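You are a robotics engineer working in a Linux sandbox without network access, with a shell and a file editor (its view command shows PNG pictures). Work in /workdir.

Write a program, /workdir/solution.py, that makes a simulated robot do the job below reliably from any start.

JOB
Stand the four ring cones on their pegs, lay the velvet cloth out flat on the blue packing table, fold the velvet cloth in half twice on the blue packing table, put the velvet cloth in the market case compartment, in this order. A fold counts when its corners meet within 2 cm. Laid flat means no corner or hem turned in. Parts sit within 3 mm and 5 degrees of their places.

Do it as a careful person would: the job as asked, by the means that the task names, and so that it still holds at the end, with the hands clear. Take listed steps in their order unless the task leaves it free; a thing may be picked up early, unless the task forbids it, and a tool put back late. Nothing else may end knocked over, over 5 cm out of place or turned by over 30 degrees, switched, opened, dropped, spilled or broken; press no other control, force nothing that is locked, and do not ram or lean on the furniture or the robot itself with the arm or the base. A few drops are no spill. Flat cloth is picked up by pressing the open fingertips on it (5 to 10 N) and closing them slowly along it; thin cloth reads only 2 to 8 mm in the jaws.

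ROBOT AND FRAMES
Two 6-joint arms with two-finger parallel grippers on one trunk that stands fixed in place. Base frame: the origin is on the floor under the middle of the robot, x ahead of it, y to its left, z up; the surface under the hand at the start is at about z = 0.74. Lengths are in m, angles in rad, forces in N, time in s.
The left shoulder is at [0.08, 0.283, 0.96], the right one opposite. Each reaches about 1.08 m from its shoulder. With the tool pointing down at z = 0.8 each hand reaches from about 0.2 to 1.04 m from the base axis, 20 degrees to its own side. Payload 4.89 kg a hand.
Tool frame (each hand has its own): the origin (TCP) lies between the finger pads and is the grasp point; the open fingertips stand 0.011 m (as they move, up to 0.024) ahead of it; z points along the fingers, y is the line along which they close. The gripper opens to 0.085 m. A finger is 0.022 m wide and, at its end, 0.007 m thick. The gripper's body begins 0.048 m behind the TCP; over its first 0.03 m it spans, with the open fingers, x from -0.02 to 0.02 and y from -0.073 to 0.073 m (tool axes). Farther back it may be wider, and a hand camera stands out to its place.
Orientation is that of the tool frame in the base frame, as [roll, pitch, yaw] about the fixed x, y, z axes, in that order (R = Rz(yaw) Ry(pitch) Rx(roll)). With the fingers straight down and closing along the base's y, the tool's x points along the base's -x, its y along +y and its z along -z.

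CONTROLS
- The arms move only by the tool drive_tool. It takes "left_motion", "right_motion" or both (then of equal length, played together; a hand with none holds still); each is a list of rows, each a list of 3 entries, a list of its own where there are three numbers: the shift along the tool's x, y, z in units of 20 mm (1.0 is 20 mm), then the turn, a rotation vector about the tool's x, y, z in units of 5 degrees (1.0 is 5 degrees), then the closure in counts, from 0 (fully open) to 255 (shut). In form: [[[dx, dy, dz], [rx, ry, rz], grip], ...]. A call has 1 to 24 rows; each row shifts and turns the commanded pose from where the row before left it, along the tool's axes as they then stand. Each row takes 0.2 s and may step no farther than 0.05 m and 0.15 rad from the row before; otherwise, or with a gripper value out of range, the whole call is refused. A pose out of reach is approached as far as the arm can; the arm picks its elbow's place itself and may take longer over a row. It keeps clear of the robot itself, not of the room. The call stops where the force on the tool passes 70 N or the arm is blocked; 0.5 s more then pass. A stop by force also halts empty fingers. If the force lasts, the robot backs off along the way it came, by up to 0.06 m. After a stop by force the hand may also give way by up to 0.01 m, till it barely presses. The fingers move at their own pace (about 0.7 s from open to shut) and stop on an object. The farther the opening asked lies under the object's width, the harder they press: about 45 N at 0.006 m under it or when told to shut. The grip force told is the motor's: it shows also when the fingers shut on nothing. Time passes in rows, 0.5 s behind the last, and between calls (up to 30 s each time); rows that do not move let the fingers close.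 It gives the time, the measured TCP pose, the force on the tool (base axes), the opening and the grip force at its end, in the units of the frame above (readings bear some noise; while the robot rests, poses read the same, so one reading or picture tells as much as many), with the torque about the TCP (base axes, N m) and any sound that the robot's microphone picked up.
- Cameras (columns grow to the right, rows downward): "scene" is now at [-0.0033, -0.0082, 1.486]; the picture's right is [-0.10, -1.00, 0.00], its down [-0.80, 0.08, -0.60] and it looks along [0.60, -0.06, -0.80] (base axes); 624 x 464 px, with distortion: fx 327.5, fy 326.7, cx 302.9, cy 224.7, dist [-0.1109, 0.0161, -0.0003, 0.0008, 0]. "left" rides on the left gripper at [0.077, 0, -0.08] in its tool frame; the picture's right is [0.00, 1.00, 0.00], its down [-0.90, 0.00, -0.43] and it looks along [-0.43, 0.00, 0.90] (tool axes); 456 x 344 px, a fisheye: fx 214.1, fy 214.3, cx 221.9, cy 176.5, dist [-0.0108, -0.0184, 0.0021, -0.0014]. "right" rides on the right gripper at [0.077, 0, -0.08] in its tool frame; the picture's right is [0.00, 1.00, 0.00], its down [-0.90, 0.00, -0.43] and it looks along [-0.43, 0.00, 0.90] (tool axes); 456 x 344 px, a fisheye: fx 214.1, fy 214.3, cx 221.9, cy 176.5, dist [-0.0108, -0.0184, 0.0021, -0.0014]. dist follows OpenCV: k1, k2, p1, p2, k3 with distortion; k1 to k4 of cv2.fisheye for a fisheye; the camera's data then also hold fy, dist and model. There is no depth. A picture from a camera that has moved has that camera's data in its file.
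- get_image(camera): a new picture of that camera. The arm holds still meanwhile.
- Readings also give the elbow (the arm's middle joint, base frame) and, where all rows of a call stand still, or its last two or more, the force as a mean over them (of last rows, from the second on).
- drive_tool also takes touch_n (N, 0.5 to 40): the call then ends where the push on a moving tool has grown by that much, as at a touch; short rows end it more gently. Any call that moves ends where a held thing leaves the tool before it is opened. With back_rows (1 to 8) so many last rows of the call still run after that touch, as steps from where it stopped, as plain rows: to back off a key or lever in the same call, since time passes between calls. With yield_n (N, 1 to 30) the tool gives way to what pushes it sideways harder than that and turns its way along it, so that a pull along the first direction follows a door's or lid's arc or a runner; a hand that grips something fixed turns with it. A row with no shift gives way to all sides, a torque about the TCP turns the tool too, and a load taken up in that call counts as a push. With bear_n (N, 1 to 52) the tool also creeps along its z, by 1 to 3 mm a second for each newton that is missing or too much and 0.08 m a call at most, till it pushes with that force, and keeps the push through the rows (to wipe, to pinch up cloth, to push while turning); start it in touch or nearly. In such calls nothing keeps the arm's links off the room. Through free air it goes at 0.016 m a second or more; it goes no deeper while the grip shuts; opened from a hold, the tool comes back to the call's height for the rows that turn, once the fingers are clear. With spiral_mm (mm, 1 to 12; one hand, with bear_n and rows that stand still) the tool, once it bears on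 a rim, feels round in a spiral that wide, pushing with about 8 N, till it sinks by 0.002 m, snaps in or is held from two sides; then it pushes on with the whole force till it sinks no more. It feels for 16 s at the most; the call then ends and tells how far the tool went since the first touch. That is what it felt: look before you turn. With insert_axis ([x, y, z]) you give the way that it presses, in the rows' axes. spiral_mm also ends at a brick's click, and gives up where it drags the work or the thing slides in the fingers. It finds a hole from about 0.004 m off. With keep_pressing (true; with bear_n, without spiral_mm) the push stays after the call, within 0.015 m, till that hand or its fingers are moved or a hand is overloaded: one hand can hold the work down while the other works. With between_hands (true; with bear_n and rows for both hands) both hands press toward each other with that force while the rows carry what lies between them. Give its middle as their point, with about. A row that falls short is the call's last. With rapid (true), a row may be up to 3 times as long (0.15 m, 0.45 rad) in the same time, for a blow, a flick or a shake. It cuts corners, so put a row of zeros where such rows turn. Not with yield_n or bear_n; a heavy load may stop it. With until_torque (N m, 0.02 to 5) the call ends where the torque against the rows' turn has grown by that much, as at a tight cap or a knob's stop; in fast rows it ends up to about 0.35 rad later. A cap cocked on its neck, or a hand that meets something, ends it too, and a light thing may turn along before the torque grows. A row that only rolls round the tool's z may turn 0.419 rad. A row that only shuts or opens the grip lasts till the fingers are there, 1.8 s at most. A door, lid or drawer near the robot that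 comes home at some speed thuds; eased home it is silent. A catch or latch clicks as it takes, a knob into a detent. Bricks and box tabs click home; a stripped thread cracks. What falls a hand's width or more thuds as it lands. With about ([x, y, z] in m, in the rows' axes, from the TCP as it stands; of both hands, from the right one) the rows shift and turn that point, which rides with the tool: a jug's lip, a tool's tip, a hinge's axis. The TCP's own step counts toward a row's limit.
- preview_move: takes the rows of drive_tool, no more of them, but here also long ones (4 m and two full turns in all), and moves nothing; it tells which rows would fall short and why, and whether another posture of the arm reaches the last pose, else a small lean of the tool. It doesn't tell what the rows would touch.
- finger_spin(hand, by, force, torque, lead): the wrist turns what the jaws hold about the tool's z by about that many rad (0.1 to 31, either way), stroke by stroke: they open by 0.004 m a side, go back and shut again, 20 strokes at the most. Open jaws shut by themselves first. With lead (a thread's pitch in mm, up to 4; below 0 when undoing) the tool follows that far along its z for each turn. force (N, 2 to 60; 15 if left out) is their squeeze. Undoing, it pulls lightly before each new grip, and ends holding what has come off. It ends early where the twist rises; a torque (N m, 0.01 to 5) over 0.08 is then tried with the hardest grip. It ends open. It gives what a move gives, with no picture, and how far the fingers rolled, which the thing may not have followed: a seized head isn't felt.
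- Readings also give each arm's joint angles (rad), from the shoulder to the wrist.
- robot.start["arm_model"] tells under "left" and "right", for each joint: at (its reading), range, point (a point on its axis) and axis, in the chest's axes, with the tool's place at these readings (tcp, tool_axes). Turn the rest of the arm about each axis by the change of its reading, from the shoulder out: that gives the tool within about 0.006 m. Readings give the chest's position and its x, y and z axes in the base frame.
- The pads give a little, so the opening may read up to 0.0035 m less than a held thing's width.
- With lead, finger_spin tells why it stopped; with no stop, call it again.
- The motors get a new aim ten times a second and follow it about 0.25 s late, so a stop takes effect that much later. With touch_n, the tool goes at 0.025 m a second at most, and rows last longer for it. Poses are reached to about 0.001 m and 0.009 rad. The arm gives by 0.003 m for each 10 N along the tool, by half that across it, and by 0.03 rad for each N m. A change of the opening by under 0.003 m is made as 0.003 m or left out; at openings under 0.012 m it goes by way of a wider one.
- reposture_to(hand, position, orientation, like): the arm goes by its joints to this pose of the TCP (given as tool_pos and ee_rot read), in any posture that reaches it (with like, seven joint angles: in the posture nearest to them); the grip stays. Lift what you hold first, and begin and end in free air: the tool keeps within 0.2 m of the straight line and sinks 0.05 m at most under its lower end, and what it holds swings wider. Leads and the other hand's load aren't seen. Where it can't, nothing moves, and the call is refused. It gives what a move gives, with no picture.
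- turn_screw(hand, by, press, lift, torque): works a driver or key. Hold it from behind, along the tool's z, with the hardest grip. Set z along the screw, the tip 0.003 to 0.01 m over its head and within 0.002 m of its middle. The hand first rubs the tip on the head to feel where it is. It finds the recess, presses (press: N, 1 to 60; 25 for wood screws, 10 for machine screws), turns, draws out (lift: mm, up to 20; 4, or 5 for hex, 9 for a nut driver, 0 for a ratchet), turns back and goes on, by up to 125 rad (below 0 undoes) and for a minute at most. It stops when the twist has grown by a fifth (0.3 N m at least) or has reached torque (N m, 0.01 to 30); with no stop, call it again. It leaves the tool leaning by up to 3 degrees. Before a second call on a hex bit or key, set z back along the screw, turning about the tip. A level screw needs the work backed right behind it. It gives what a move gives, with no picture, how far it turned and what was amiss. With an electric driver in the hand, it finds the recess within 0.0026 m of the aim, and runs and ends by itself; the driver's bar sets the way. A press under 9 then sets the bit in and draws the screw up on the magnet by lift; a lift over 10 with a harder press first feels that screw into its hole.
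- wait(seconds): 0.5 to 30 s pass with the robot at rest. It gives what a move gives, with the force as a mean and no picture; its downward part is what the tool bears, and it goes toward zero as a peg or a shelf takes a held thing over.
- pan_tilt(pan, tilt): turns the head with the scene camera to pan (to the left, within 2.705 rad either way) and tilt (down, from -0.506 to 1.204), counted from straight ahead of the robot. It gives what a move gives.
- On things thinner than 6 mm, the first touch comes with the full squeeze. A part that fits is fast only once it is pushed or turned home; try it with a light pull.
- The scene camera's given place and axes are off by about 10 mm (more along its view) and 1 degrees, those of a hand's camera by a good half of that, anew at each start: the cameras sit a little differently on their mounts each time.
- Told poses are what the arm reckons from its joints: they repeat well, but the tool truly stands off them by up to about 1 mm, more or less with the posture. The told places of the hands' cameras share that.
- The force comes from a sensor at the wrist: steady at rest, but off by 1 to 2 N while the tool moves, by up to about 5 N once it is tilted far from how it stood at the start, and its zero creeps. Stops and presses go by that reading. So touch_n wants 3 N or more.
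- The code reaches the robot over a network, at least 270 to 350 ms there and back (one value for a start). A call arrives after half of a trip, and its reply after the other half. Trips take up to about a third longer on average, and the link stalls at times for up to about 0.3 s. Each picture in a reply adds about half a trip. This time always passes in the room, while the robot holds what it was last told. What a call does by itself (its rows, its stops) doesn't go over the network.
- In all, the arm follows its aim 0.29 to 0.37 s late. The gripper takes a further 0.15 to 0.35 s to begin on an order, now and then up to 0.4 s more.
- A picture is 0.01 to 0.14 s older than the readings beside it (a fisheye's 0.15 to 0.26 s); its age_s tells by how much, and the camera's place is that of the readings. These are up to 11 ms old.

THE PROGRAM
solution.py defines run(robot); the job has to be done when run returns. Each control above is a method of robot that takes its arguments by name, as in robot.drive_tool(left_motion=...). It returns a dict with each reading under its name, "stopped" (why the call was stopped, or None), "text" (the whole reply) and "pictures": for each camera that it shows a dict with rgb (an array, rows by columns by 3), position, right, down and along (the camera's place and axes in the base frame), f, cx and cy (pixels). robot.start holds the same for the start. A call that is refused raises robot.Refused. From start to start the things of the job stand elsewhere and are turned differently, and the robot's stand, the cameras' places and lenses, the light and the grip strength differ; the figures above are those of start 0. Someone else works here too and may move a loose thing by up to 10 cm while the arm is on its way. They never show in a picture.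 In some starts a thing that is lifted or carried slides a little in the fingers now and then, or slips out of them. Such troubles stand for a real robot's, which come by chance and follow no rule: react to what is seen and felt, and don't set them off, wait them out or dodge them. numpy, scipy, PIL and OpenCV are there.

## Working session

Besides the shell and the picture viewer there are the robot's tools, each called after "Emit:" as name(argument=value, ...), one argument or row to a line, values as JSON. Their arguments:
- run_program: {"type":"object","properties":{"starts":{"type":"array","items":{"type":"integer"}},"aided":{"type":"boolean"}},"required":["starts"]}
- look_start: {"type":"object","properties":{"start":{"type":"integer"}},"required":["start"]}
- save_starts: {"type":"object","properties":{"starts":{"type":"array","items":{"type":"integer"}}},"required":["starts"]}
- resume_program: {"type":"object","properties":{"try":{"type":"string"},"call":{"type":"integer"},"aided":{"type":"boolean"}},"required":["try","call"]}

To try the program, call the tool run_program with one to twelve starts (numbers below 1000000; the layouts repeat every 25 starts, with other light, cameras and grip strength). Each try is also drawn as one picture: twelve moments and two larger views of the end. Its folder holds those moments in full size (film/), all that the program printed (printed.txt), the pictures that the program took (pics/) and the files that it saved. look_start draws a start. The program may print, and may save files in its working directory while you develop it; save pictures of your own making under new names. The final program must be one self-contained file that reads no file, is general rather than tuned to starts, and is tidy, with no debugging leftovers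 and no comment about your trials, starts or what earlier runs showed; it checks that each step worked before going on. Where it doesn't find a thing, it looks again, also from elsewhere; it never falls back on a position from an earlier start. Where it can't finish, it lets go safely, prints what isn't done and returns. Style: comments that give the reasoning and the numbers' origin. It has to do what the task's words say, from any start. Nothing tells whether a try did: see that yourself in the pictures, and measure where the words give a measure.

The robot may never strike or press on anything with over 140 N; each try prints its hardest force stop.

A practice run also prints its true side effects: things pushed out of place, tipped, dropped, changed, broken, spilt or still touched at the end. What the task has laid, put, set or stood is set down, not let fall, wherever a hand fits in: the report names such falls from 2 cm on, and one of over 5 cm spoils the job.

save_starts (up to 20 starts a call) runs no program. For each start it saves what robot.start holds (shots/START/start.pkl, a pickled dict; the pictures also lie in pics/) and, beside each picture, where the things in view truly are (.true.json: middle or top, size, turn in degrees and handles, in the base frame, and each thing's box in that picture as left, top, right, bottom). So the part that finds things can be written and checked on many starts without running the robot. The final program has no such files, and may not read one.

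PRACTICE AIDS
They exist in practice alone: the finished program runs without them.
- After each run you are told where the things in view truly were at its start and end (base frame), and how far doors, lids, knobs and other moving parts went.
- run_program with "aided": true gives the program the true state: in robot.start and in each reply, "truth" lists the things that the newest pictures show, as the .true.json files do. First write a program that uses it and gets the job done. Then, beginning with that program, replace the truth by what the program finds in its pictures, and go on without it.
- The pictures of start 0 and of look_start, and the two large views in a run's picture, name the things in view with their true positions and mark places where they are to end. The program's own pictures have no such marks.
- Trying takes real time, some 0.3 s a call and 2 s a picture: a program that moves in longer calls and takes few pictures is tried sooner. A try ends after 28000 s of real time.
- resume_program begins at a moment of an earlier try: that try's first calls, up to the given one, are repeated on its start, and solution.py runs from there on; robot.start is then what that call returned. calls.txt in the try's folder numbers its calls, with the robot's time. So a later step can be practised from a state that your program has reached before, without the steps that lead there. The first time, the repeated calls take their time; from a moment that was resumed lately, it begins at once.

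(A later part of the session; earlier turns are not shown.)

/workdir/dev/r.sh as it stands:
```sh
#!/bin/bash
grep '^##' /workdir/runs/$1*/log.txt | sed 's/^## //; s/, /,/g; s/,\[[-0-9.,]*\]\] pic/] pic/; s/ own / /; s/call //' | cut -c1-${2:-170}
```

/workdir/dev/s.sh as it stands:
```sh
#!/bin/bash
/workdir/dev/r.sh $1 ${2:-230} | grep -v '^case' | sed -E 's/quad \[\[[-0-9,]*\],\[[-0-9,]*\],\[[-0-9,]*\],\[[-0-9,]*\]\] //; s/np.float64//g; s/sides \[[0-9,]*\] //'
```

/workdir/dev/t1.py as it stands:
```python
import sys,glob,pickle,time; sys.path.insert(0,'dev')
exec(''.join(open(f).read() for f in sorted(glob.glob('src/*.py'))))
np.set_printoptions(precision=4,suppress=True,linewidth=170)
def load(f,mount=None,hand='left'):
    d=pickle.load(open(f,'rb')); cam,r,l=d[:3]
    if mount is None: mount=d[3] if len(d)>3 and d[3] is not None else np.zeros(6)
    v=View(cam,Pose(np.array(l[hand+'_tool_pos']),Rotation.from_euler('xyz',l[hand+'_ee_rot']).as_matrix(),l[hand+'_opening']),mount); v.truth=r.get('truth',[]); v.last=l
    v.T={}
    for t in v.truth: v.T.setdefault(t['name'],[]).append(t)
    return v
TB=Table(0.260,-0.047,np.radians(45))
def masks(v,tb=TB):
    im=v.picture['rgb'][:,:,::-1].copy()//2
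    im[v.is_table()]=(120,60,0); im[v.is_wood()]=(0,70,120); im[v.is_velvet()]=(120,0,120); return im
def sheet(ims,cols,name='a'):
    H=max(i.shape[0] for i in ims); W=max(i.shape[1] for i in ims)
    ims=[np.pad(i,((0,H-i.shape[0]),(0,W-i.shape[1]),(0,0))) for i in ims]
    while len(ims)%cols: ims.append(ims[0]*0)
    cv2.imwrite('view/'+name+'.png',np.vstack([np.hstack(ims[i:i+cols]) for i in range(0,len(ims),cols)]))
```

Emit:
run_program(
  starts=[0,1,2,3,4,5,6,7,8,9,10,11],
  aided=true,
)

```text
start 0: the program ran to its end; ended at 672 s after 275 calls; force stops 0; side effects: none; picture: runs/045_start0/film.png
truly, at the start (base frame, m): market case middle [0.651, 0.161, 0.756], turned -134.0 degrees; ring cone middle [0.792, 0.075, 0.786], turned 134.0 degrees; ring cone middle [0.746, 0.03, 0.786], turned 134.0 degrees; ring cone middle [0.7, -0.015, 0.786], turned 134.0 degrees; ring cone middle [0.655, -0.059, 0.786], turned 134.0 degrees; velvet cloth middle [0.949, 0.301, 0.755], its own corners [[0.97, 0.364, 0.741], [0.883, 0.323, 0.741], [0.879, 0.163, 0.741], [1.029, 0.34, 0.741]], 35% lying open; blue packing table top [0.902, 0.23, 0.74], turned 135.0 degrees; market case compartment top [0.624, 0.133, 0.746], turned -134.0 degrees; grey cone board middle [0.723, 0.008, 0.743], turned -136.0 degrees
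truly, at the end (base frame, m): market case middle [0.648, 0.162, 0.756], turned -133.0 degrees; ring cone middle [0.659, 0.287, 0.786], turned -94.0 degrees; ring cone middle [0.696, 0.251, 0.786], turned -136.0 degrees; ring cone middle [0.734, 0.216, 0.786], turned -135.0 degrees; ring cone middle [0.772, 0.18, 0.786], turned 144.0 degrees; velvet cloth middle [0.617, 0.139, 0.75], its own corners [[0.522, 0.147, 0.759], [0.518, 0.149, 0.747], [0.516, 0.149, 0.749], [0.523, 0.146, 0.751]], 26% lying open; blue packing table top [0.902, 0.23, 0.74], turned 135.0 degrees; market case compartment top [0.622, 0.134, 0.746], turned -133.0 degrees; grey cone board middle [0.719, 0.004, 0.743], turned -135.0 degrees
The cones are on their pegs, and the cloth lies folded twice in the compartment.

start 1: the program ran to its end; ended at 629 s after 265 calls; force stops 0; side effects: none; picture: runs/045_start1/film.png
truly, at the start (base frame, m): market case middle [0.65, 0.161, 0.756], turned -139.0 degrees; ring cone middle [0.883, 0.089, 0.786], turned 148.0 degrees; ring cone middle [0.848, 0.034, 0.786], turned 148.0 degrees; ring cone middle [0.814, -0.02, 0.786], turned 148.0 degrees; ring cone middle [0.78, -0.074, 0.786], turned 148.0 degrees; velvet cloth middle [0.949, 0.301, 0.755], its own corners [[0.97, 0.364, 0.741], [0.883, 0.323, 0.741], [0.879, 0.163, 0.741], [1.029, 0.34, 0.741]], 35% lying open; blue packing table top [0.902, 0.23, 0.74], turned 135.0 degrees; market case compartment top [0.621, 0.135, 0.746], turned -139.0 degrees; grey cone board middle [0.831, 0.007, 0.743], turned -122.0 degrees
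truly, at the end (base frame, m): market case middle [0.65, 0.161, 0.756], turned -137.0 degrees; ring cone middle [0.668, 0.285, 0.786], turned 176.0 degrees; ring cone middle [0.703, 0.247, 0.786], turned 139.0 degrees; ring cone middle [0.739, 0.209, 0.786], turned 139.0 degrees; ring cone middle [0.774, 0.171, 0.786], turned 145.0 degrees; velvet cloth middle [0.618, 0.14, 0.75], its own corners [[0.523, 0.149, 0.754], [0.519, 0.15, 0.747], [0.516, 0.149, 0.749], [0.521, 0.145, 0.751]], 26% lying open; blue packing table top [0.902, 0.23, 0.74], turned 135.0 degrees; market case compartment top [0.621, 0.135, 0.746], turned -137.0 degrees; grey cone board middle [0.831, 0.007, 0.743], turned -122.0 degrees
The cones are on their pegs, and the cloth lies folded twice in the compartment.

start 2: the program ran to its end; ended at 1020 s after 444 calls; force stops 0; side effects: none; picture: runs/045_start2/film.png
truly, at the start (base frame, m): market case middle [0.619, 0.114, 0.756], turned -133.0 degrees; ring cone middle [0.862, 0.078, 0.786], turned 135.0 degrees; ring cone middle [0.816, 0.033, 0.786], turned 135.0 degrees; ring cone middle [0.771, -0.012, 0.786], turned 135.0 degrees; ring cone middle [0.725, -0.057, 0.786], turned 135.0 degrees; velvet cloth middle [0.949, 0.301, 0.755], its own corners [[0.97, 0.364, 0.741], [0.883, 0.323, 0.741], [0.879, 0.163, 0.741], [1.029, 0.34, 0.741]], 35% lying open; blue packing table top [0.902, 0.23, 0.74], turned 135.0 degrees; market case compartment top [0.593, 0.085, 0.746], turned -133.0 degrees; grey cone board middle [0.794, 0.011, 0.743], turned -135.0 degrees
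truly, at the end (base frame, m): market case middle [0.667, 0.075, 0.756], turned -130.0 degrees; ring cone middle [0.672, 0.2, 0.786], turned -178.0 degrees; ring cone middle [0.711, 0.166, 0.786], turned -134.0 degrees; ring cone middle [0.749, -0.022, 0.755], turned 137.0 degrees; ring cone middle [0.753, -0.07, 0.761], turned -36.0 degrees; velvet cloth middle [0.949, 0.301, 0.755], its own corners [[0.97, 0.364, 0.741], [0.883, 0.323, 0.741], [0.879, 0.163, 0.741], [1.029, 0.34, 0.741]], 35% lying open; blue packing table top [0.902, 0.23, 0.74], turned 135.0 degrees; market case compartment top [0.642, 0.045, 0.746], turned -130.0 degrees; grey cone board middle [0.814, -0.005, 0.743], turned -129.0 degrees
cones, trying again: stopped in row 6 (left hand): the held thing left the tool; the commanded pose is now the measured one
cones, trying again: the jaws didn't get round a cone
cones, trying again: the jaws didn't get round a cone
cones, trying again: the jaws didn't get round a cone
cones, trying again: the jaws didn't get round a cone
cones, trying again: the jaws didn't get round a cone
cones, trying again: the jaws didn't get round a cone
cones, trying again: the jaws didn't get round a cone
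cones, trying again: the jaws didn't get round a cone
cones, trying again: the jaws didn't get round a cone
cones, trying again: the jaws didn't get round a cone
cones, trying again: the jaws didn't get round a cone
cones, trying again: the jaws didn't get round a cone
cones, trying again: the jaws didn't get round a cone
cones, trying again: the jaws didn't get round a cone
cones, trying again: the jaws didn't get round a cone
cones, trying again: the jaws didn't get round a cone
cones, trying again: the jaws didn't get round a cone
cones, trying again: the jaws didn't get round a cone
cones, trying again: the jaws didn't get round a cone
cones, trying again: the jaws didn't get round a cone
cones, trying again: the jaws didn't get round a cone
Stopped, because not all cones are on their pegs. Not done or not confirmed: cones on their pegs; cloth laid flat; cloth folded twice; cloth in the compartment

start 3: the program ran to its end; ended at 619 s after 257 calls; force stops 0; side effects: none; picture: runs/045_start3/film.png
truly, at the start (base frame, m): market case middle [0.611, 0.132, 0.756], turned -137.0 degrees; ring cone middle [0.868, 0.091, 0.786], turned 140.0 degrees; ring cone middle [0.827, 0.042, 0.786], turned 140.0 degrees; ring cone middle [0.786, -0.007, 0.786], turned 140.0 degrees; ring cone middle [0.745, -0.056, 0.786], turned 140.0 degrees; velvet cloth middle [0.949, 0.301, 0.755], its own corners [[0.97, 0.364, 0.741], [0.883, 0.323, 0.741], [0.879, 0.163, 0.741], [1.029, 0.34, 0.741]], 35% lying open; blue packing table top [0.902, 0.23, 0.74], turned 135.0 degrees; market case compartment top [0.583, 0.105, 0.746], turned -137.0 degrees; grey cone board middle [0.807, 0.017, 0.743], turned -130.0 degrees
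truly, at the end (base frame, m): market case middle [0.602, 0.135, 0.756], turned -135.0 degrees; ring cone middle [0.616, 0.26, 0.786], turned 172.0 degrees; ring cone middle [0.653, 0.223, 0.786], turned 132.0 degrees; ring cone middle [0.69, 0.186, 0.786], turned 131.0 degrees; ring cone middle [0.726, 0.149, 0.786], turned 140.0 degrees; velvet cloth middle [0.573, 0.112, 0.75], its own corners [[0.479, 0.12, 0.764], [0.474, 0.123, 0.747], [0.471, 0.122, 0.748], [0.477, 0.12, 0.75]], 26% lying open; blue packing table top [0.902, 0.23, 0.74], turned 135.0 degrees; market case compartment top [0.574, 0.108, 0.746], turned -135.0 degrees; grey cone board middle [0.807, 0.017, 0.743], turned -130.0 degrees
The cones are on their pegs, and the cloth lies folded twice in the compartment.

start 4: the program ran to its end; ended at 628 s after 257 calls; force stops 0; side effects: none; picture: runs/045_start4/film.png
truly, at the start (base frame, m): market case middle [0.619, 0.106, 0.756], turned -137.0 degrees; ring cone middle [0.921, 0.118, 0.786], turned 144.0 degrees; ring cone middle [0.884, 0.066, 0.786], turned 144.0 degrees; ring cone middle [0.846, 0.014, 0.786], turned 144.0 degrees; ring cone middle [0.809, -0.038, 0.786], turned 144.0 degrees; velvet cloth middle [0.949, 0.301, 0.755], its own corners [[0.97, 0.364, 0.741], [0.883, 0.323, 0.741], [0.879, 0.163, 0.741], [1.029, 0.34, 0.741]], 35% lying open; blue packing table top [0.902, 0.23, 0.74], turned 135.0 degrees; market case compartment top [0.59, 0.079, 0.746], turned -137.0 degrees
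truly, at the end (base frame, m): market case middle [0.615, 0.109, 0.756], turned -136.0 degrees; ring cone middle [0.632, 0.233, 0.786], turned -95.0 degrees; ring cone middle [0.669, 0.195, 0.786], turned 135.0 degrees; ring cone middle [0.704, 0.158, 0.786], turned 135.0 degrees; ring cone middle [0.74, 0.12, 0.786], turned 144.0 degrees; velvet cloth middle [0.588, 0.085, 0.751], its own corners [[0.498, 0.092, 0.763], [0.487, 0.096, 0.747], [0.483, 0.094, 0.748], [0.5, 0.091, 0.76]], 27% lying open; blue packing table top [0.902, 0.23, 0.74], turned 135.0 degrees; market case compartment top [0.587, 0.082, 0.746], turned -136.0 degrees; grey cone board middle [0.865, 0.04, 0.743], turned -126.0 degrees
The cones are on their pegs, and the cloth lies folded twice in the compartment.

start 5: the program ran to its end; ended at 634 s after 265 calls; force stops 0; side effects: none; picture: runs/045_start5/film.png
truly, at the start (base frame, m): market case middle [0.671, 0.18, 0.756], turned -135.0 degrees; ring cone middle [0.9, 0.088, 0.786], turned 141.0 degrees; ring cone middle [0.859, 0.038, 0.786], turned 141.0 degrees; ring cone middle [0.819, -0.012, 0.786], turned 141.0 degrees; ring cone middle [0.778, -0.061, 0.786], turned 141.0 degrees; velvet cloth middle [0.949, 0.301, 0.755], its own corners [[0.97, 0.364, 0.741], [0.883, 0.323, 0.741], [0.879, 0.163, 0.741], [1.029, 0.34, 0.741]], 35% lying open; blue packing table top [0.902, 0.23, 0.74], turned 135.0 degrees; market case compartment top [0.643, 0.152, 0.746], turned -135.0 degrees; grey cone board middle [0.839, 0.013, 0.743], turned -129.0 degrees
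truly, at the end (base frame, m): market case middle [0.673, 0.18, 0.756], turned -136.0 degrees; ring cone middle [0.69, 0.304, 0.786], turned 169.0 degrees; ring cone middle [0.726, 0.266, 0.786], turned 130.0 degrees; ring cone middle [0.761, 0.229, 0.786], turned 130.0 degrees; ring cone middle [0.797, 0.191, 0.786], turned 138.0 degrees; velvet cloth middle [0.643, 0.158, 0.752], its own corners [[0.551, 0.175, 0.755], [0.544, 0.173, 0.747], [0.54, 0.171, 0.748], [0.551, 0.175, 0.751]], 26% lying open; blue packing table top [0.902, 0.23, 0.74], turned 135.0 degrees; market case compartment top [0.645, 0.153, 0.746], turned -136.0 degrees; grey cone board middle [0.839, 0.013, 0.743], turned -129.0 degrees
cloth, trying again: stopped in row 4 (left hand): the held thing left the tool; the commanded pose is now the measured one
The cones are on their pegs, and the cloth lies folded twice in the compartment.

start 6: the program ran to its end; ended at 678 s after 275 calls; force stops 0; side effects: none; picture: runs/045_start6/film.png
truly, at the start (base frame, m): market case middle [0.632, 0.122, 0.756], turned -138.0 degrees; ring cone middle [0.857, 0.073, 0.786], turned 143.0 degrees; ring cone middle [0.819, 0.022, 0.786], turned 143.0 degrees; ring cone middle [0.781, -0.029, 0.786], turned 143.0 degrees; ring cone middle [0.743, -0.081, 0.786], turned 143.0 degrees; velvet cloth middle [0.949, 0.301, 0.755], its own corners [[0.97, 0.364, 0.741], [0.883, 0.323, 0.741], [0.879, 0.163, 0.741], [1.029, 0.34, 0.741]], 35% lying open; blue packing table top [0.902, 0.23, 0.74], turned 135.0 degrees; market case compartment top [0.603, 0.096, 0.746], turned -138.0 degrees; grey cone board middle [0.8, -0.004, 0.743], turned -127.0 degrees
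truly, at the end (base frame, m): market case middle [0.631, 0.124, 0.756], turned -136.0 degrees; ring cone middle [0.648, 0.248, 0.786], turned 174.0 degrees; ring cone middle [0.684, 0.21, 0.786], turned 134.0 degrees; ring cone middle [0.72, 0.173, 0.786], turned 134.0 degrees; ring cone middle [0.756, 0.135, 0.786], turned 146.0 degrees; velvet cloth middle [0.6, 0.104, 0.751], its own corners [[0.508, 0.121, 0.76], [0.501, 0.116, 0.747], [0.498, 0.114, 0.748], [0.51, 0.12, 0.758]], 26% lying open; blue packing table top [0.902, 0.23, 0.74], turned 135.0 degrees; market case compartment top [0.602, 0.097, 0.746], turned -136.0 degrees; grey cone board middle [0.8, -0.004, 0.743], turned -127.0 degrees
cloth, trying again: stopped in row 1 (left hand): the held thing left the tool; the commanded pose is now the measured one
The cones are on their pegs, and the cloth lies folded twice in the compartment.

start 7: the program ran to its end; ended at 604 s after 256 calls; force stops 0; side effects: none; picture: runs/045_start7/film.png
truly, at the start (base frame, m): market case middle [0.637, 0.131, 0.756], turned -139.0 degrees; ring cone middle [0.871, 0.097, 0.786], turned 143.0 degrees; ring cone middle [0.832, 0.045, 0.786], turned 143.0 degrees; ring cone middle [0.794, -0.006, 0.786], turned 143.0 degrees; ring cone middle [0.755, -0.057, 0.786], turned 143.0 degrees; velvet cloth middle [0.949, 0.301, 0.755], its own corners [[0.97, 0.364, 0.741], [0.883, 0.323, 0.741], [0.879, 0.163, 0.741], [1.029, 0.34, 0.741]], 35% lying open; blue packing table top [0.902, 0.23, 0.74], turned 135.0 degrees; market case compartment top [0.608, 0.106, 0.746], turned -139.0 degrees
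truly, at the end (base frame, m): market case middle [0.637, 0.136, 0.756], turned -139.0 degrees; ring cone middle [0.659, 0.259, 0.786], turned 173.0 degrees; ring cone middle [0.694, 0.22, 0.786], turned 133.0 degrees; ring cone middle [0.728, 0.18, 0.786], turned 133.0 degrees; ring cone middle [0.762, 0.141, 0.786], turned 142.0 degrees; velvet cloth middle [0.606, 0.117, 0.75], its own corners [[0.511, 0.132, 0.758], [0.508, 0.137, 0.747], [0.505, 0.135, 0.748], [0.511, 0.132, 0.75]], 27% lying open; blue packing table top [0.902, 0.23, 0.74], turned 135.0 degrees; market case compartment top [0.607, 0.11, 0.746], turned -139.0 degrees; grey cone board middle [0.813, 0.02, 0.743], turned -127.0 degrees
The cones are on their pegs, and the cloth lies folded twice in the compartment.

start 8: the program ran to its end; ended at 629 s after 270 calls; force stops 0; side effects: none; picture: runs/045_start8/film.png
truly, at the start (base frame, m): market case middle [0.643, 0.166, 0.756], turned -137.0 degrees; ring cone middle [0.87, 0.102, 0.786], turned 153.0 degrees; ring cone middle [0.84, 0.045, 0.786], turned 153.0 degrees; ring cone middle [0.811, -0.012, 0.786], turned 153.0 degrees; ring cone middle [0.782, -0.069, 0.786], turned 153.0 degrees; velvet cloth middle [0.949, 0.301, 0.755], its own corners [[0.97, 0.364, 0.741], [0.883, 0.323, 0.741], [0.879, 0.163, 0.741], [1.029, 0.34, 0.741]], 35% lying open; blue packing table top [0.902, 0.23, 0.74], turned 135.0 degrees; market case compartment top [0.614, 0.14, 0.746], turned -137.0 degrees
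truly, at the end (base frame, m): market case middle [0.632, 0.167, 0.756], turned -135.0 degrees; ring cone middle [0.647, 0.291, 0.786], turned 175.0 degrees; ring cone middle [0.684, 0.254, 0.786], turned 135.0 degrees; ring cone middle [0.72, 0.217, 0.786], turned 135.0 degrees; ring cone middle [0.757, 0.18, 0.786], turned 155.0 degrees; velvet cloth middle [0.604, 0.144, 0.751], its own corners [[0.51, 0.152, 0.759], [0.504, 0.154, 0.747], [0.501, 0.151, 0.752], [0.509, 0.153, 0.753]], 26% lying open; blue packing table top [0.902, 0.23, 0.74], turned 135.0 degrees; market case compartment top [0.605, 0.139, 0.746], turned -135.0 degrees; grey cone board middle [0.826, 0.017, 0.743], turned -117.0 degrees
cloth, trying again: stopped in row 1 (left hand): the held thing left the tool; the commanded pose is now the measured one
The cones are on their pegs, and the cloth lies folded twice in the compartment.

start 9: the program ran to its end; ended at 645 s after 265 calls; force stops 0; side effects: none; picture: runs/045_start9/film.png
truly, at the start (base frame, m): market case middle [0.61, 0.112, 0.756], turned -140.0 degrees; ring cone middle [0.88, 0.115, 0.786], turned 136.0 degrees; ring cone middle [0.836, 0.069, 0.786], turned 136.0 degrees; ring cone middle [0.791, 0.023, 0.786], turned 136.0 degrees; ring cone middle [0.747, -0.023, 0.786], turned 136.0 degrees; velvet cloth middle [0.949, 0.301, 0.755], its own corners [[0.97, 0.364, 0.741], [0.883, 0.323, 0.741], [0.879, 0.163, 0.741], [1.029, 0.34, 0.741]], 35% lying open; blue packing table top [0.902, 0.23, 0.74], turned 135.0 degrees; market case compartment top [0.58, 0.087, 0.746], turned -140.0 degrees; grey cone board middle [0.814, 0.046, 0.743], turned -134.0 degrees
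truly, at the end (base frame, m): market case middle [0.613, 0.112, 0.756], turned -141.0 degrees; ring cone middle [0.639, 0.235, 0.786], turned 176.0 degrees; ring cone middle [0.672, 0.195, 0.786], turned 136.0 degrees; ring cone middle [0.705, 0.155, 0.786], turned 135.0 degrees; ring cone middle [0.738, 0.114, 0.786], turned 136.0 degrees; velvet cloth middle [0.586, 0.089, 0.75], its own corners [[0.497, 0.1, 0.753], [0.484, 0.108, 0.748], [0.481, 0.106, 0.75], [0.496, 0.09, 0.751]], 28% lying open; blue packing table top [0.902, 0.23, 0.74], turned 135.0 degrees; market case compartment top [0.583, 0.088, 0.746], turned -141.0 degrees; grey cone board middle [0.814, 0.046, 0.743], turned -134.0 degrees
cloth, trying again: stopped in row 1 (left hand): the held thing left the tool; the commanded pose is now the measured one
The cones are on their pegs, and the cloth lies folded twice in the compartment.

start 10: the program ran to its end; ended at 683 s after 286 calls; force stops 0; side effects: none; picture: runs/045_start10/film.png
truly, at the start (base frame, m): market case middle [0.62, 0.135, 0.756], turned -137.0 degrees; ring cone middle [0.881, 0.029, 0.786], turned 121.0 degrees; ring cone middle [0.826, -0.004, 0.786], turned 121.0 degrees; ring cone middle [0.771, -0.036, 0.786], turned 121.0 degrees; ring cone middle [0.716, -0.069, 0.786], turned 121.0 degrees; velvet cloth middle [0.949, 0.301, 0.755], its own corners [[0.97, 0.364, 0.741], [0.883, 0.323, 0.741], [0.879, 0.163, 0.741], [1.029, 0.34, 0.741]], 35% lying open; blue packing table top [0.902, 0.23, 0.74], turned 135.0 degrees; market case compartment top [0.592, 0.109, 0.746], turned -137.0 degrees; grey cone board middle [0.799, -0.02, 0.743], turned -149.0 degrees
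truly, at the end (base frame, m): market case middle [0.615, 0.136, 0.756], turned -136.0 degrees; ring cone middle [0.631, 0.26, 0.786], turned -108.0 degrees; ring cone middle [0.667, 0.223, 0.786], turned -150.0 degrees; ring cone middle [0.703, 0.185, 0.786], turned -149.0 degrees; ring cone middle [0.74, 0.148, 0.786], turned 122.0 degrees; velvet cloth middle [0.586, 0.115, 0.753], its own corners [[0.501, 0.129, 0.754], [0.482, 0.126, 0.748], [0.479, 0.126, 0.752], [0.504, 0.127, 0.752]], 27% lying open; blue packing table top [0.902, 0.23, 0.74], turned 135.0 degrees; market case compartment top [0.587, 0.108, 0.746], turned -136.0 degrees; grey cone board middle [0.8, -0.02, 0.743], turned -148.0 degrees
The cones are on their pegs, and the cloth lies folded twice in the compartment.

start 11: the program ran to its end; ended at 610 s after 259 calls; force stops 0; side effects: none; picture: runs/045_start11/film.png
truly, at the start (base frame, m): market case middle [0.651, 0.178, 0.756], turned -135.0 degrees; ring cone middle [0.86, 0.099, 0.786], turned 150.0 degrees; ring cone middle [0.828, 0.043, 0.786], turned 150.0 degrees; ring cone middle [0.796, -0.012, 0.786], turned 150.0 degrees; ring cone middle [0.763, -0.067, 0.786], turned 150.0 degrees; velvet cloth middle [0.949, 0.301, 0.755], its own corners [[0.97, 0.364, 0.741], [0.883, 0.323, 0.741], [0.879, 0.163, 0.741], [1.029, 0.34, 0.741]], 35% lying open; blue packing table top [0.902, 0.23, 0.74], turned 135.0 degrees; market case compartment top [0.624, 0.151, 0.746], turned -135.0 degrees
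truly, at the end (base frame, m): market case middle [0.645, 0.179, 0.756], turned -134.0 degrees; ring cone middle [0.656, 0.304, 0.786], turned 171.0 degrees; ring cone middle [0.694, 0.268, 0.786], turned 131.0 degrees; ring cone middle [0.731, 0.232, 0.786], turned 130.0 degrees; ring cone middle [0.769, 0.196, 0.786], turned 150.0 degrees; velvet cloth middle [0.615, 0.152, 0.75], its own corners [[0.519, 0.161, 0.759], [0.516, 0.163, 0.747], [0.513, 0.161, 0.748], [0.517, 0.16, 0.75]], 26% lying open; blue packing table top [0.902, 0.23, 0.74], turned 135.0 degrees; market case compartment top [0.618, 0.151, 0.746], turned -134.0 degrees; grey cone board middle [0.812, 0.016, 0.743], turned -120.0 degrees
cloth, trying again: stopped in row 1 (left hand): the held thing left the tool; the commanded pose is now the measured one
The cones are on their pegs, and the cloth lies folded twice in the compartment.
```

```bash
cd /workdir; for s in 0 1 3 4 5 6 7 8 9 10 11; do echo "== $s"; grep -E '^## (variant|smooth|first_fold|second_fold|stow|tidy|take_at_edge|pinch call|cloth,|spread|shift|trail)' runs/045_start$s/log.txt | sed -E 's/^## //; s/, /,/g; s/ own / /; s/call //; s/open [0-9.]* top/top/' | cut -c1-150; done
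```

```text
== 0
variant 0.006
spread 0.186 False 116
pinch 121 [[793,-213,1],[699,-189,1],[589,-287,14],[800,-283,1]] top 0.788 o1.9 g45 o2.4 g45
spread 0.222 True 124
smooth 169 [[313,-313,1],[18,-315,1],[8,-22,5],[298,-21,6]] top 0.748 
smooth 176 [[308,-308,1],[14,-311,1],[7,-20,1],[296,-18,6]] top 0.748 
spread 0.233 False 183
pinch 187 [[309,-291,1],[12,-292,1],[8,-32,1],[297,-33,5]] top 0.759 o1.9 g44 o1.9 g44
first_fold 193 [[306,-50,1],[11,-51,2],[8,-49,6],[299,-53,8]] top 0.749 GAPS [6.0,10.0]
take_at_edge 213 [[447,29,-1],[441,-263,2],[438,-266,6],[448,22,6]] top 0.748 o2.4 g44 o85.3 g0
second_fold 218 [[442,-263,10],[440,-264,1],[438,-266,2],[445,-262,4]] top 0.756 GAP3d 9 level 8
take_at_edge 239 [[460,25,20],[456,26,0],[453,27,1],[458,20,6]] top 0.76 o4.1 g45 o85.3 g0
stow 246 [[687,-48,19],[685,-44,7],[684,-42,9],[687,-50,11]] top 0.772 GAP3d 13 level 9
tidy 264 [[323,-49,19],[322,-45,7],[320,-43,9],[323,-50,11]] top 0.772 GAP3d 13 level 8
tidy 270 [[323,-49,19],[322,-45,7],[320,-43,9],[323,-50,11]] top 0.772 GAP3d 13 level 8
== 1
variant 0.009
spread 0.188 False 108
pinch 114 [[794,-214,1],[702,-187,1],[596,-284,20],[800,-283,0]] top 0.788 o2.6 g40 o2.9 g40
spread 0.223 True 117
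smooth 158 [[304,-314,1],[9,-315,1],[-1,-22,1],[294,-19,2]] top 0.747 
smooth 165 [[300,-310,1],[6,-312,1],[-2,-20,1],[292,-17,2]] top 0.747 
spread 0.233 False 172
pinch 176 [[302,-292,1],[4,-295,1],[-2,-33,2],[293,-32,1]] top 0.761 o1.9 g40 o1.9 g40
first_fold 182 [[299,-48,1],[2,-51,2],[-1,-49,5],[294,-49,4]] top 0.749 GAPS [5.0,5.0]
take_at_edge 211 [[452,31,-3],[438,-263,2],[435,-266,6],[452,27,2]] top 0.748 o2.6 g40 o84.8 g0
second_fold 216 [[438,-261,8],[437,-263,2],[435,-266,4],[442,-265,5]] top 0.771 GAP3d 7 level 7
take_at_edge 238 [[459,21,14],[455,21,1],[452,24,5],[455,17,9]] top 0.769 o3.8 g40 o84.8 g0
stow 245 [[692,-48,14],[690,-44,7],[687,-43,9],[688,-49,11]] top 0.764 GAP3d 9 level 7
tidy 256 [[326,-49,14],[324,-45,7],[321,-44,9],[322,-50,11]] top 0.764 GAP3d 9 level 7
tidy 260 [[326,-49,14],[324,-45,7],[321,-44,9],[322,-50,11]] top 0.764 GAP3d 9 level 7
== 3
variant 0.009
spread 0.189 False 109
pinch 115 [[794,-214,1],[700,-189,1],[589,-284,14],[795,-278,1]] top 0.788 o2.3 g40 o2.3 g40
spread 0.224 True 118
smooth 159 [[312,-313,6],[18,-312,1],[10,-19,7],[303,-17,7]] top 0.748 
smooth 165 [[309,-308,6],[15,-309,1],[8,-17,1],[300,-15,7]] top 0.747 
spread 0.234 False 172
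pinch 176 [[310,-292,6],[13,-292,1],[8,-31,1],[302,-32,7]] top 0.761 o2.1 g39 o2.1 g40
first_fold 182 [[309,-50,1],[12,-51,2],[7,-50,4],[302,-49,11]] top 0.751 GAPS [5.0,12.0]
take_at_edge 202 [[446,29,-6],[439,-263,2],[438,-268,4],[443,23,10]] top 0.75 o2.3 g40 o85.3 g0
second_fold 207 [[442,-262,20],[439,-263,1],[438,-267,2],[442,-265,4]] top 0.76 GAP3d 19 level 7
take_at_edge 230 [[464,25,23],[460,26,1],[455,27,1],[458,22,4]] top 0.763 o4.0 g40 o85.3 g0
stow 237 [[689,-38,24],[686,-31,7],[684,-30,8],[686,-35,10]] top 0.772 GAP3d 18 level 9
tidy 248 [[275,-36,24],[273,-30,7],[271,-29,8],[273,-34,10]] top 0.771 GAP3d 18 level 8
tidy 252 [[275,-36,24],[273,-30,7],[271,-29,8],[273,-34,10]] top 0.771 GAP3d 18 level 8
== 4
variant 0.006
spread 0.188 False 110
pinch 114 [[793,-214,1],[701,-186,1],[594,-286,17],[797,-279,1]] top 0.788 o2.3 g44 o3.1 g11
spread 0.222 True 117
smooth 161 [[309,-312,1],[13,-314,1],[6,-19,1],[295,-25,1]] top 0.752 
smooth 167 [[304,-307,1],[10,-310,1],[3,-17,1],[291,-22,1]] top 0.752 
spread 0.232 False 174
pinch 178 [[305,-291,1],[7,-291,1],[3,-30,1],[291,-36,1]] top 0.76 o2.0 g44 o2.0 g44
first_fold 184 [[303,-51,1],[6,-49,1],[2,-48,2],[291,-56,3]] top 0.754 GAPS [5.0,13.0]
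take_at_edge 204 [[450,30,-3],[436,-259,1],[434,-263,2],[453,19,3]] top 0.755 o2.3 g44 o85.0 g0
second_fold 209 [[442,-255,18],[435,-259,1],[434,-263,2],[450,-250,14]] top 0.776 GAP3d 23 level 20
take_at_edge 230 [[464,19,13],[458,22,0],[453,24,2],[464,14,11]] top 0.773 o3.9 g44 o85.0 g0
stow 237 [[693,-72,23],[689,-61,7],[685,-60,8],[695,-74,20]] top 0.771 GAP3d 21 level 17
tidy 248 [[268,-70,23],[263,-60,7],[259,-58,8],[268,-73,20]] top 0.771 GAP3d 21 level 17
tidy 252 [[268,-70,23],[263,-60,7],[259,-58,8],[268,-73,20]] top 0.771 GAP3d 21 level 17
== 5
variant 0.009
spread 0.186 False 108
pinch 112 [[791,-211,1],[697,-188,1],[602,-282,27],[797,-280,1]] top 0.788 o1.9 g45 o3.1 g12
spread 0.225 True 115
smooth 155 [[312,-312,1],[18,-319,1],[3,-25,3],[295,-17,7]] top 0.747 
smooth 161 [[309,-307,1],[15,-317,1],[1,-23,1],[293,-14,7]] top 0.747 
spread 0.233 False 168
pinch 174 [[307,-292,1],[13,-300,1],[1,-35,1],[294,-28,7]] top 0.761 o1.9 g45 o1.9 g45
first_fold 180 [[306,-50,1],[10,-48,2],[4,-48,4],[298,-48,9]] top 0.753 GAPS [6.0,11.0]
take_at_edge 200 [[450,30,-3],[437,-261,2],[436,-267,4],[447,23,10]] top 0.75 o2.5 g45 o85.3 g0
second_fold 205 [[442,-259,11],[437,-261,2],[436,-267,3],[441,-257,6]] top 0.771 GAP3d 13 level 12
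cloth,trying again: stopped in row 4 (left hand): the held thing left the tool; the commanded pose is now the measured one
take_at_edge 238 [[462,26,5],[457,26,-2],[451,26,-1],[463,26,3]] top 0.768 o4.3 g12 o85.3 g0
stow 245 [[695,-51,15],[688,-47,7],[684,-46,8],[695,-51,12]] top 0.772 GAP3d 14 level 12
tidy 256 [[361,-51,15],[354,-47,7],[350,-46,8],[361,-51,11]] top 0.772 GAP3d 14 level 12
tidy 260 [[361,-51,15],[354,-47,7],[350,-46,8],[361,-51,11]] top 0.772 GAP3d 14 level 12
== 6
variant 0.006
spread 0.186 False 116
pinch 120 [[791,-212,1],[697,-187,1],[599,-285,28],[799,-283,0]] top 0.788 o2.5 g31 o3.2 g11
spread 0.219 True 123
smooth 166 [[298,-313,1],[2,-314,1],[-5,-21,3],[286,-23,1]] top 0.751 
smooth 172 [[294,-309,1],[0,-311,1],[-6,-20,1],[283,-20,1]] top 0.751 
spread 0.232 False 179
pinch 183 [[295,-292,1],[-3,-292,1],[-6,-33,1],[284,-38,1]] top 0.758 o2.0 g31 o2.0 g31
first_fold 189 [[292,-49,1],[-3,-51,2],[-8,-51,8],[284,-54,3]] top 0.754 GAPS [7.0,9.0]
take_at_edge 209 [[448,27,-3],[437,-265,2],[436,-269,9],[451,18,1]] top 0.75 o2.5 g31 o84.8 g0
second_fold 214 [[437,-260,17],[437,-265,1],[434,-269,2],[442,-256,13]] top 0.768 GAP3d 18 level 15
cloth,trying again: stopped in row 1 (left hand): the held thing left the tool; the commanded pose is now the measured one
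take_at_edge 248 [[464,28,16],[455,25,-1],[450,26,0],[463,24,12]] top 0.766 o4.0 g31 o84.8 g0
stow 255 [[697,-60,20],[688,-59,7],[684,-59,8],[697,-62,18]] top 0.773 GAP3d 18 level 14
tidy 266 [[292,-58,20],[284,-56,7],[280,-55,8],[293,-60,18]] top 0.773 GAP3d 17 level 13
tidy 270 [[292,-58,20],[284,-56,7],[280,-55,8],[293,-60,18]] top 0.773 GAP3d 17 level 13
== 7
variant 0.009
spread 0.188 False 108
pinch 114 [[792,-212,1],[700,-185,1],[598,-286,25],[795,-277,1]] top 0.788 o2.3 g32 o2.7 g31
spread 0.219 True 117
smooth 160 [[308,-314,1],[13,-314,1],[6,-20,3],[299,-20,9]] top 0.749 
smooth 166 [[305,-310,1],[11,-312,1],[4,-18,1],[295,-17,11]] top 0.751 
spread 0.233 False 173
pinch 177 [[306,-291,1],[10,-292,1],[3,-33,2],[296,-34,10]] top 0.761 o2.0 g32 o2.0 g32
first_fold 183 [[304,-51,1],[9,-51,2],[2,-51,5],[296,-51,12]] top 0.752 GAPS [7.0,14.0]
take_at_edge 203 [[446,28,-4],[440,-264,2],[439,-269,5],[446,21,12]] top 0.752 o2.3 g32 o85.0 g0
second_fold 208 [[441,-265,11],[440,-264,1],[439,-269,2],[443,-264,4]] top 0.758 GAP3d 10 level 6
take_at_edge 229 [[464,28,22],[460,30,0],[455,30,0],[459,26,3]] top 0.762 o3.9 g32 o85.0 g0
stow 236 [[700,-52,18],[702,-46,7],[698,-45,8],[700,-52,10]] top 0.771 GAP3d 12 level 7
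tidy 247 [[303,-51,18],[305,-45,7],[301,-44,8],[303,-51,10]] top 0.771 GAP3d 12 level 7
tidy 251 [[303,-51,18],[305,-45,7],[301,-44,8],[303,-51,10]] top 0.771 GAP3d 12 level 7
== 8
variant 0.006
spread 0.187 False 110
pinch 114 [[794,-213,1],[700,-188,1],[592,-283,6],[798,-283,1]] top 0.788 o2.3 g30 o2.9 g30
spread 0.225 True 117
smooth 160 [[315,-312,1],[20,-315,1],[10,-21,7],[303,-17,6]] top 0.747 
smooth 166 [[310,-307,1],[15,-310,1],[7,-18,6],[301,-13,6]] top 0.746 
spread 0.234 False 173
pinch 177 [[311,-292,1],[13,-294,1],[7,-33,6],[302,-31,6]] top 0.759 o2.0 g30 o2.0 g30
first_fold 183 [[309,-51,1],[14,-49,1],[9,-49,8],[303,-49,9]] top 0.752 GAPS [9.0,10.0]
take_at_edge 204 [[448,30,-3],[437,-261,1],[438,-266,8],[445,25,8]] top 0.748 o2.3 g30 o84.8 g0
second_fold 209 [[441,-260,13],[437,-261,1],[437,-265,7],[441,-258,8]] top 0.768 GAP3d 13 level 8
cloth,trying again: stopped in row 1 (left hand): the held thing left the tool; the commanded pose is now the measured one
take_at_edge 243 [[461,23,8],[459,25,-1],[454,25,5],[461,23,6]] top 0.764 o4.0 g30 o84.8 g0
stow 250 [[691,-38,19],[687,-32,7],[683,-32,12],[691,-37,13]] top 0.773 GAP3d 14 level 10
tidy 261 [[319,-36,19],[316,-30,7],[312,-30,12],[319,-34,13]] top 0.773 GAP3d 14 level 9
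tidy 265 [[319,-36,19],[316,-30,7],[312,-30,12],[319,-34,13]] top 0.773 GAP3d 14 level 9
== 9
variant 0.009
spread 0.186 False 107
pinch 111 [[793,-211,1],[701,-182,1],[594,-286,22],[799,-284,1]] top 0.788 o2.5 g44 o3.2 g13
spread 0.22 True 114
smooth 155 [[302,-309,1],[8,-310,1],[-1,-17,1],[294,-14,8]] top 0.748 
smooth 161 [[299,-304,1],[5,-307,1],[-3,-17,1],[290,-11,8]] top 0.748 
spread 0.231 False 168
pinch 172 [[301,-288,1],[4,-292,1],[-4,-31,2],[291,-28,8]] top 0.759 o2.0 g44 o2.0 g44
first_fold 178 [[297,-47,1],[1,-49,2],[-3,-49,5],[292,-47,9]] top 0.749 GAPS [5.0,9.0]
take_at_edge 199 [[443,29,-3],[435,-263,2],[435,-267,6],[441,24,9]] top 0.749 o2.5 g44 o85.3 g0
second_fold 204 [[447,-260,10],[435,-263,2],[435,-267,5],[455,-265,6]] top 0.774 GAP3d 20 level 20
cloth,trying again: stopped in row 1 (left hand): the held thing left the tool; the commanded pose is now the measured one
take_at_edge 238 [[463,14,6],[458,25,0],[453,25,1],[457,6,6]] top 0.774 o3.5 g44 o85.3 g0
stow 245 [[704,-63,13],[702,-49,8],[698,-49,10],[697,-70,11]] top 0.765 GAP3d 21 level 21
tidy 256 [[272,-62,13],[269,-47,8],[265,-47,10],[265,-69,11]] top 0.764 GAP3d 22 level 22
tidy 260 [[272,-62,13],[269,-47,8],[265,-47,10],[265,-69,11]] top 0.764 GAP3d 22 level 22
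== 10
variant 0.006
spread 0.188 False 114
pinch 121 [[793,-213,1],[699,-190,1],[600,-284,26],[799,-282,1]] top 0.788 o2.3 g31 o2.9 g32
spread 0.224 True 124
smooth 169 [[312,-313,1],[16,-318,1],[3,-25,5],[294,-22,4]] top 0.748 
smooth 175 [[307,-308,1],[12,-315,1],[2,-20,3],[292,-18,4]] top 0.748 
spread 0.233 False 182
pinch 188 [[306,-293,1],[10,-293,1],[4,-31,3],[292,-34,4]] top 0.761 o2.0 g31 o2.0 g32
first_fold 194 [[304,-51,1],[9,-54,2],[4,-49,7],[296,-52,7]] top 0.753 GAPS [9.0,10.0]
take_at_edge 224 [[447,20,1],[438,-262,2],[433,-264,7],[446,12,7]] top 0.761 o2.3 g32 o85.2 g0
second_fold 229 [[443,-246,10],[438,-263,2],[434,-264,7],[449,-245,6]] top 0.78 GAP3d 24 level 24
take_at_edge 250 [[473,20,14],[452,22,2],[449,25,5],[471,14,8]] top 0.777 o4.0 g32 o85.2 g0
stow 257 [[702,-46,14],[686,-34,8],[685,-33,12],[702,-49,12]] top 0.773 GAP3d 24 level 24
tidy 275 [[295,-47,14],[280,-36,8],[277,-34,12],[296,-51,12]] top 0.773 GAP3d 25 level 25
tidy 281 [[295,-47,14],[280,-36,8],[277,-34,12],[296,-51,12]] top 0.773 GAP3d 25 level 25
== 11
variant 0.009
spread 0.188 False 100
pinch 105 [[796,-214,1],[702,-189,1],[596,-285,15],[800,-281,0]] top 0.788 o2.4 g21 o2.9 g20
spread 0.226 True 108
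smooth 148 [[312,-314,1],[18,-314,1],[10,-20,7],[303,-18,8]] top 0.749 
smooth 154 [[309,-310,1],[16,-312,1],[8,-18,1],[301,-16,8]] top 0.748 
spread 0.233 False 161
pinch 167 [[309,-294,1],[13,-292,1],[8,-34,1],[301,-33,8]] top 0.76 o2.4 g21 o2.4 g21
first_fold 173 [[307,-50,1],[14,-51,2],[7,-48,5],[302,-50,10]] top 0.751 GAPS [8.0,11.0]
take_at_edge 193 [[445,29,-4],[438,-261,2],[437,-267,5],[444,24,11]] top 0.751 o2.9 g21 o85.2 g0
second_fold 198 [[440,-265,13],[438,-261,1],[437,-267,2],[442,-267,4]] top 0.755 GAP3d 13 level 7
cloth,trying again: stopped in row 1 (left hand): the held thing left the tool; the commanded pose is now the measured one
take_at_edge 232 [[462,26,16],[463,28,1],[458,30,1],[458,26,4]] top 0.756 o4.3 g21 o85.2 g0
stow 239 [[686,-35,19],[685,-32,7],[681,-31,8],[684,-35,10]] top 0.768 GAP3d 13 level 6
tidy 250 [[334,-35,19],[334,-32,7],[330,-31,8],[332,-34,10]] top 0.767 GAP3d 13 level 6
tidy 254 [[334,-35,19],[334,-32,7],[330,-31,8],[332,-34,10]] top 0.767 GAP3d 13 level 6
```

```bash
cd /workdir; for s in 10 9 4; do echo "== $s"; dev/s.sh 045_start$s/../045_start$s 200 | sed -n '/^first_fold/,/^stow/p'; done; cat dev/o.py
```

```text
== 10
first_fold 194 [[304,-51,1],[9,-54,2],[4,-49,7],[296,-52,7]] open 0.52 top 0.753 GAPS [9.0,10.0]
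find 197 [[304,-51,1],[9,-54,2],[4,-49,7],[296,-52,7]] open 0.52 top 0.753 miss 0.148 area 0.0445 pic 39 box [155.0,302.0]
drag 206 [[449,25,-5],[429,-252,2],[425,-254,7],[449,18,6]] open 0.5 top 0.763 
find 208 [[449,25,-5],[429,-252,2],[425,-254,7],[449,18,6]] open 0.5 top 0.763 miss 0.150 area 0.0406 pic 41 box [154.0,287.0]
drag 215 [[447,20,1],[438,-262,2],[433,-264,7],[447,11,7]] open 0.5 top 0.761 
find 217 [[447,20,1],[438,-262,2],[433,-264,7],[447,11,7]] open 0.5 top 0.761 miss 0.148 area 0.0414 pic 43 box [153.0,289.0]
bring_to_edge 217 [[447,20,1],[438,-262,2],[433,-264,7],[447,11,7]] open 0.5 top 0.761 
take_at_edge 224 [[447,20,1],[438,-262,2],[433,-264,7],[446,12,7]] open 0.5 top 0.761 o2.3 g32 o85.2 g0
second_fold 229 [[443,-246,10],[438,-263,2],[434,-264,7],[449,-245,6]] open 0.27 top 0.78 GAP3d 24 level 24
find 231 [[443,-246,10],[438,-263,2],[434,-264,7],[449,-245,6]] open 0.27 top 0.78 miss 0.208 area 0.0217 pic 45 box [150.0,1
drag 238 [[470,20,11],[452,22,1],[449,26,5],[471,14,6]] open 0.27 top 0.778 
find 241 [[470,20,11],[452,22,1],[449,26,5],[471,14,6]] open 0.27 top 0.778 miss 0.223 area 0.0190 pic 47 box [131.0,155.0] GAP3d 2
bring_to_edge 241 [[470,20,11],[452,22,1],[449,26,5],[471,14,6]] open 0.27 top 0.778 
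take_at_edge 250 [[473,20,14],[452,22,2],[449,25,5],[471,14,8]] open 0.27 top 0.777 o4.0 g32 o85.2 g0
stow 257 [[702,-46,14],[686,-34,8],[685,-33,12],[702,-49,12]] open 0.27 top 0.773 GAP3d 24 level 24
== 9
first_fold 178 [[297,-47,1],[1,-49,2],[-3,-49,5],[292,-47,9]] open 0.53 top 0.749 GAPS [5.0,9.0]
find 181 [[297,-47,1],[1,-49,2],[-3,-49,5],[292,-47,9]] open 0.53 top 0.749 miss 0.149 area 0.0440 pic 39 box [152.0,302.0]
drag 190 [[441,27,-4],[435,-263,2],[435,-267,6],[441,24,9]] open 0.52 top 0.749 
find 192 [[441,27,-4],[435,-263,2],[435,-267,6],[441,24,9]] open 0.52 top 0.749 miss 0.085 area 0.0412 pic 41 box [150.0,284.0]
bring_to_edge 192 [[441,27,-4],[435,-263,2],[435,-267,6],[441,24,9]] open 0.52 top 0.749 
take_at_edge 199 [[443,29,-3],[435,-263,2],[435,-267,6],[441,24,9]] open 0.52 top 0.749 o2.5 g44 o85.3 g0
second_fold 204 [[447,-260,10],[435,-263,2],[435,-267,5],[455,-265,6]] open 0.27 top 0.774 GAP3d 20 level 20
find 206 [[447,-260,10],[435,-263,2],[435,-267,5],[455,-265,6]] open 0.27 top 0.774 miss 0.213 area 0.0214 pic 43 box [148.0,
drag 213 [[463,12,11],[458,25,2],[453,25,5],[458,4,6]] open 0.27 top 0.774 
find 216 [[463,12,11],[458,25,2],[453,25,5],[458,4,6]] open 0.27 top 0.774 miss 0.225 area 0.0188 pic 45 box [131.0,151.0] GAP3d 22
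bring_to_edge 216 [[463,12,11],[458,25,2],[453,25,5],[458,4,6]] open 0.27 top 0.774 
cloth,trying again: stopped in row 1 (left hand): the held thing left the tool; the commanded pose is now the measured one
find 229 [[463,13,10],[458,25,2],[453,25,4],[458,5,6]] open 0.27 top 0.774 miss 0.225 area 0.0189 pic 48 box [129.0,152.0] GAP3d 20
bring_to_edge 229 [[463,13,10],[458,25,2],[453,25,4],[458,5,6]] open 0.27 top 0.774 
take_at_edge 238 [[463,14,6],[458,25,0],[453,25,1],[457,6,6]] open 0.27 top 0.774 o3.5 g44 o85.3 g0
stow 245 [[704,-63,13],[702,-49,8],[698,-49,10],[697,-70,11]] open 0.28 top 0.765 GAP3d 21 level 21
== 4
first_fold 184 [[303,-51,1],[6,-49,1],[2,-48,2],[291,-56,3]] open 0.51 top 0.754 GAPS [5.0,13.0]
find 187 [[303,-51,1],[6,-49,1],[2,-48,2],[291,-56,3]] open 0.51 top 0.754 miss 0.149 area 0.0442 pic 39 box [154.0,302.0]
drag 195 [[449,29,-6],[436,-259,1],[434,-263,2],[453,19,2]] open 0.51 top 0.753 
find 197 [[449,29,-6],[436,-259,1],[434,-263,2],[453,19,2]] open 0.51 top 0.753 miss 0.149 area 0.0407 pic 41 box [151.0,280.0]
bring_to_edge 197 [[449,29,-6],[436,-259,1],[434,-263,2],[453,19,2]] open 0.51 top 0.753 
take_at_edge 204 [[450,30,-3],[436,-259,1],[434,-263,2],[453,19,3]] open 0.51 top 0.755 o2.3 g44 o85.0 g0
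second_fold 209 [[442,-255,18],[435,-259,1],[434,-263,2],[450,-250,14]] open 0.26 top 0.776 GAP3d 23 level 20
find 211 [[442,-255,18],[435,-259,1],[434,-263,2],[450,-250,14]] open 0.26 top 0.776 miss 0.214 area 0.0212 pic 43 box [150.0
drag 218 [[463,16,19],[458,22,-3],[453,24,-1],[469,11,15]] open 0.26 top 0.773 
find 221 [[463,16,19],[458,22,-3],[453,24,-1],[469,11,15]] open 0.26 top 0.773 miss 0.226 area 0.0186 pic 45 box [129.0,150.0] GAP3
bring_to_edge 221 [[463,16,19],[458,22,-3],[453,24,-1],[469,11,15]] open 0.26 top 0.773 
take_at_edge 230 [[464,19,13],[458,22,0],[453,24,2],[464,14,11]] open 0.26 top 0.773 o3.9 g44 o85.0 g0
stow 237 [[693,-72,23],[689,-61,7],[685,-60,8],[695,-74,20]] open 0.27 top 0.771 GAP3d 21 level 17
# o.py cols scale run/pNN ... ; env XS, YS
import sys,os; sys.path.insert(0,'dev')
from t1 import *
def ortho(v,xs,ys,z=TOP,res=0.001,outline=False):
    ch=Chart(TB,xs,ys,res,z); px=v.pixels(ch.points).astype(np.float32); im=cv2.remap(v.picture['rgb'],px[...,0],px[...,1],cv2.INTER_CUBIC)[:,:,::-1].copy()
    im=(255*(im/255.)**0.7).astype(np.uint8)
    f=lambda p:tuple(((TB.local(p)-[xs[0],ys[0]])/res).round().astype(int).tolist())
    if outline:
        cl=find_cloth(v,TB,z)[0]
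        if cl:
            for p in cl.points[::4]: cv2.circle(im,f(p),0,(0,255,255),-1)
    for t in v.T.get('velvet cloth',[]):
        for i,p in enumerate(t['own_corners']): cv2.circle(im,f(np.array(p)),2,[(0,0,255),(0,255,0),(255,255,0),(0,255,255)][i],-1)
    return im[::-1].copy()
if __name__=='__main__':
    xs=eval(os.environ.get('XS','(-0.03,0.35)')); ys=eval(os.environ.get('YS','(-0.35,0.03)')); ims=[]
    for f in sys.argv[3:]:
        im=ortho(load('runs/'+f+'.pkl'),xs,ys,TOP+0.003,float(sys.argv[2])/1000,'OUT' in os.environ); cv2.putText(im,f.replace('start',''),(3,12),0,0.4,(0,255,255),1); ims.append(im)
    sheet(ims,int(sys.argv[1]))
```

```bash
cd /workdir; XS="(0.38,0.64)" YS="(-0.31,0.05)" python3 dev/o.py 5 0.8 045_start10/p41 045_start10/p43 045_start10/p45 045_start9/p41 045_start9/p43 045_start4/p41 045_start4/p43 045_start1/p43 045_start1/p45 045_start7/p43; dev/s.sh 045_start1/../045_start1 200 | sed -n '/^first_fold/,/^stow/p'
```

```text
(no output)
```

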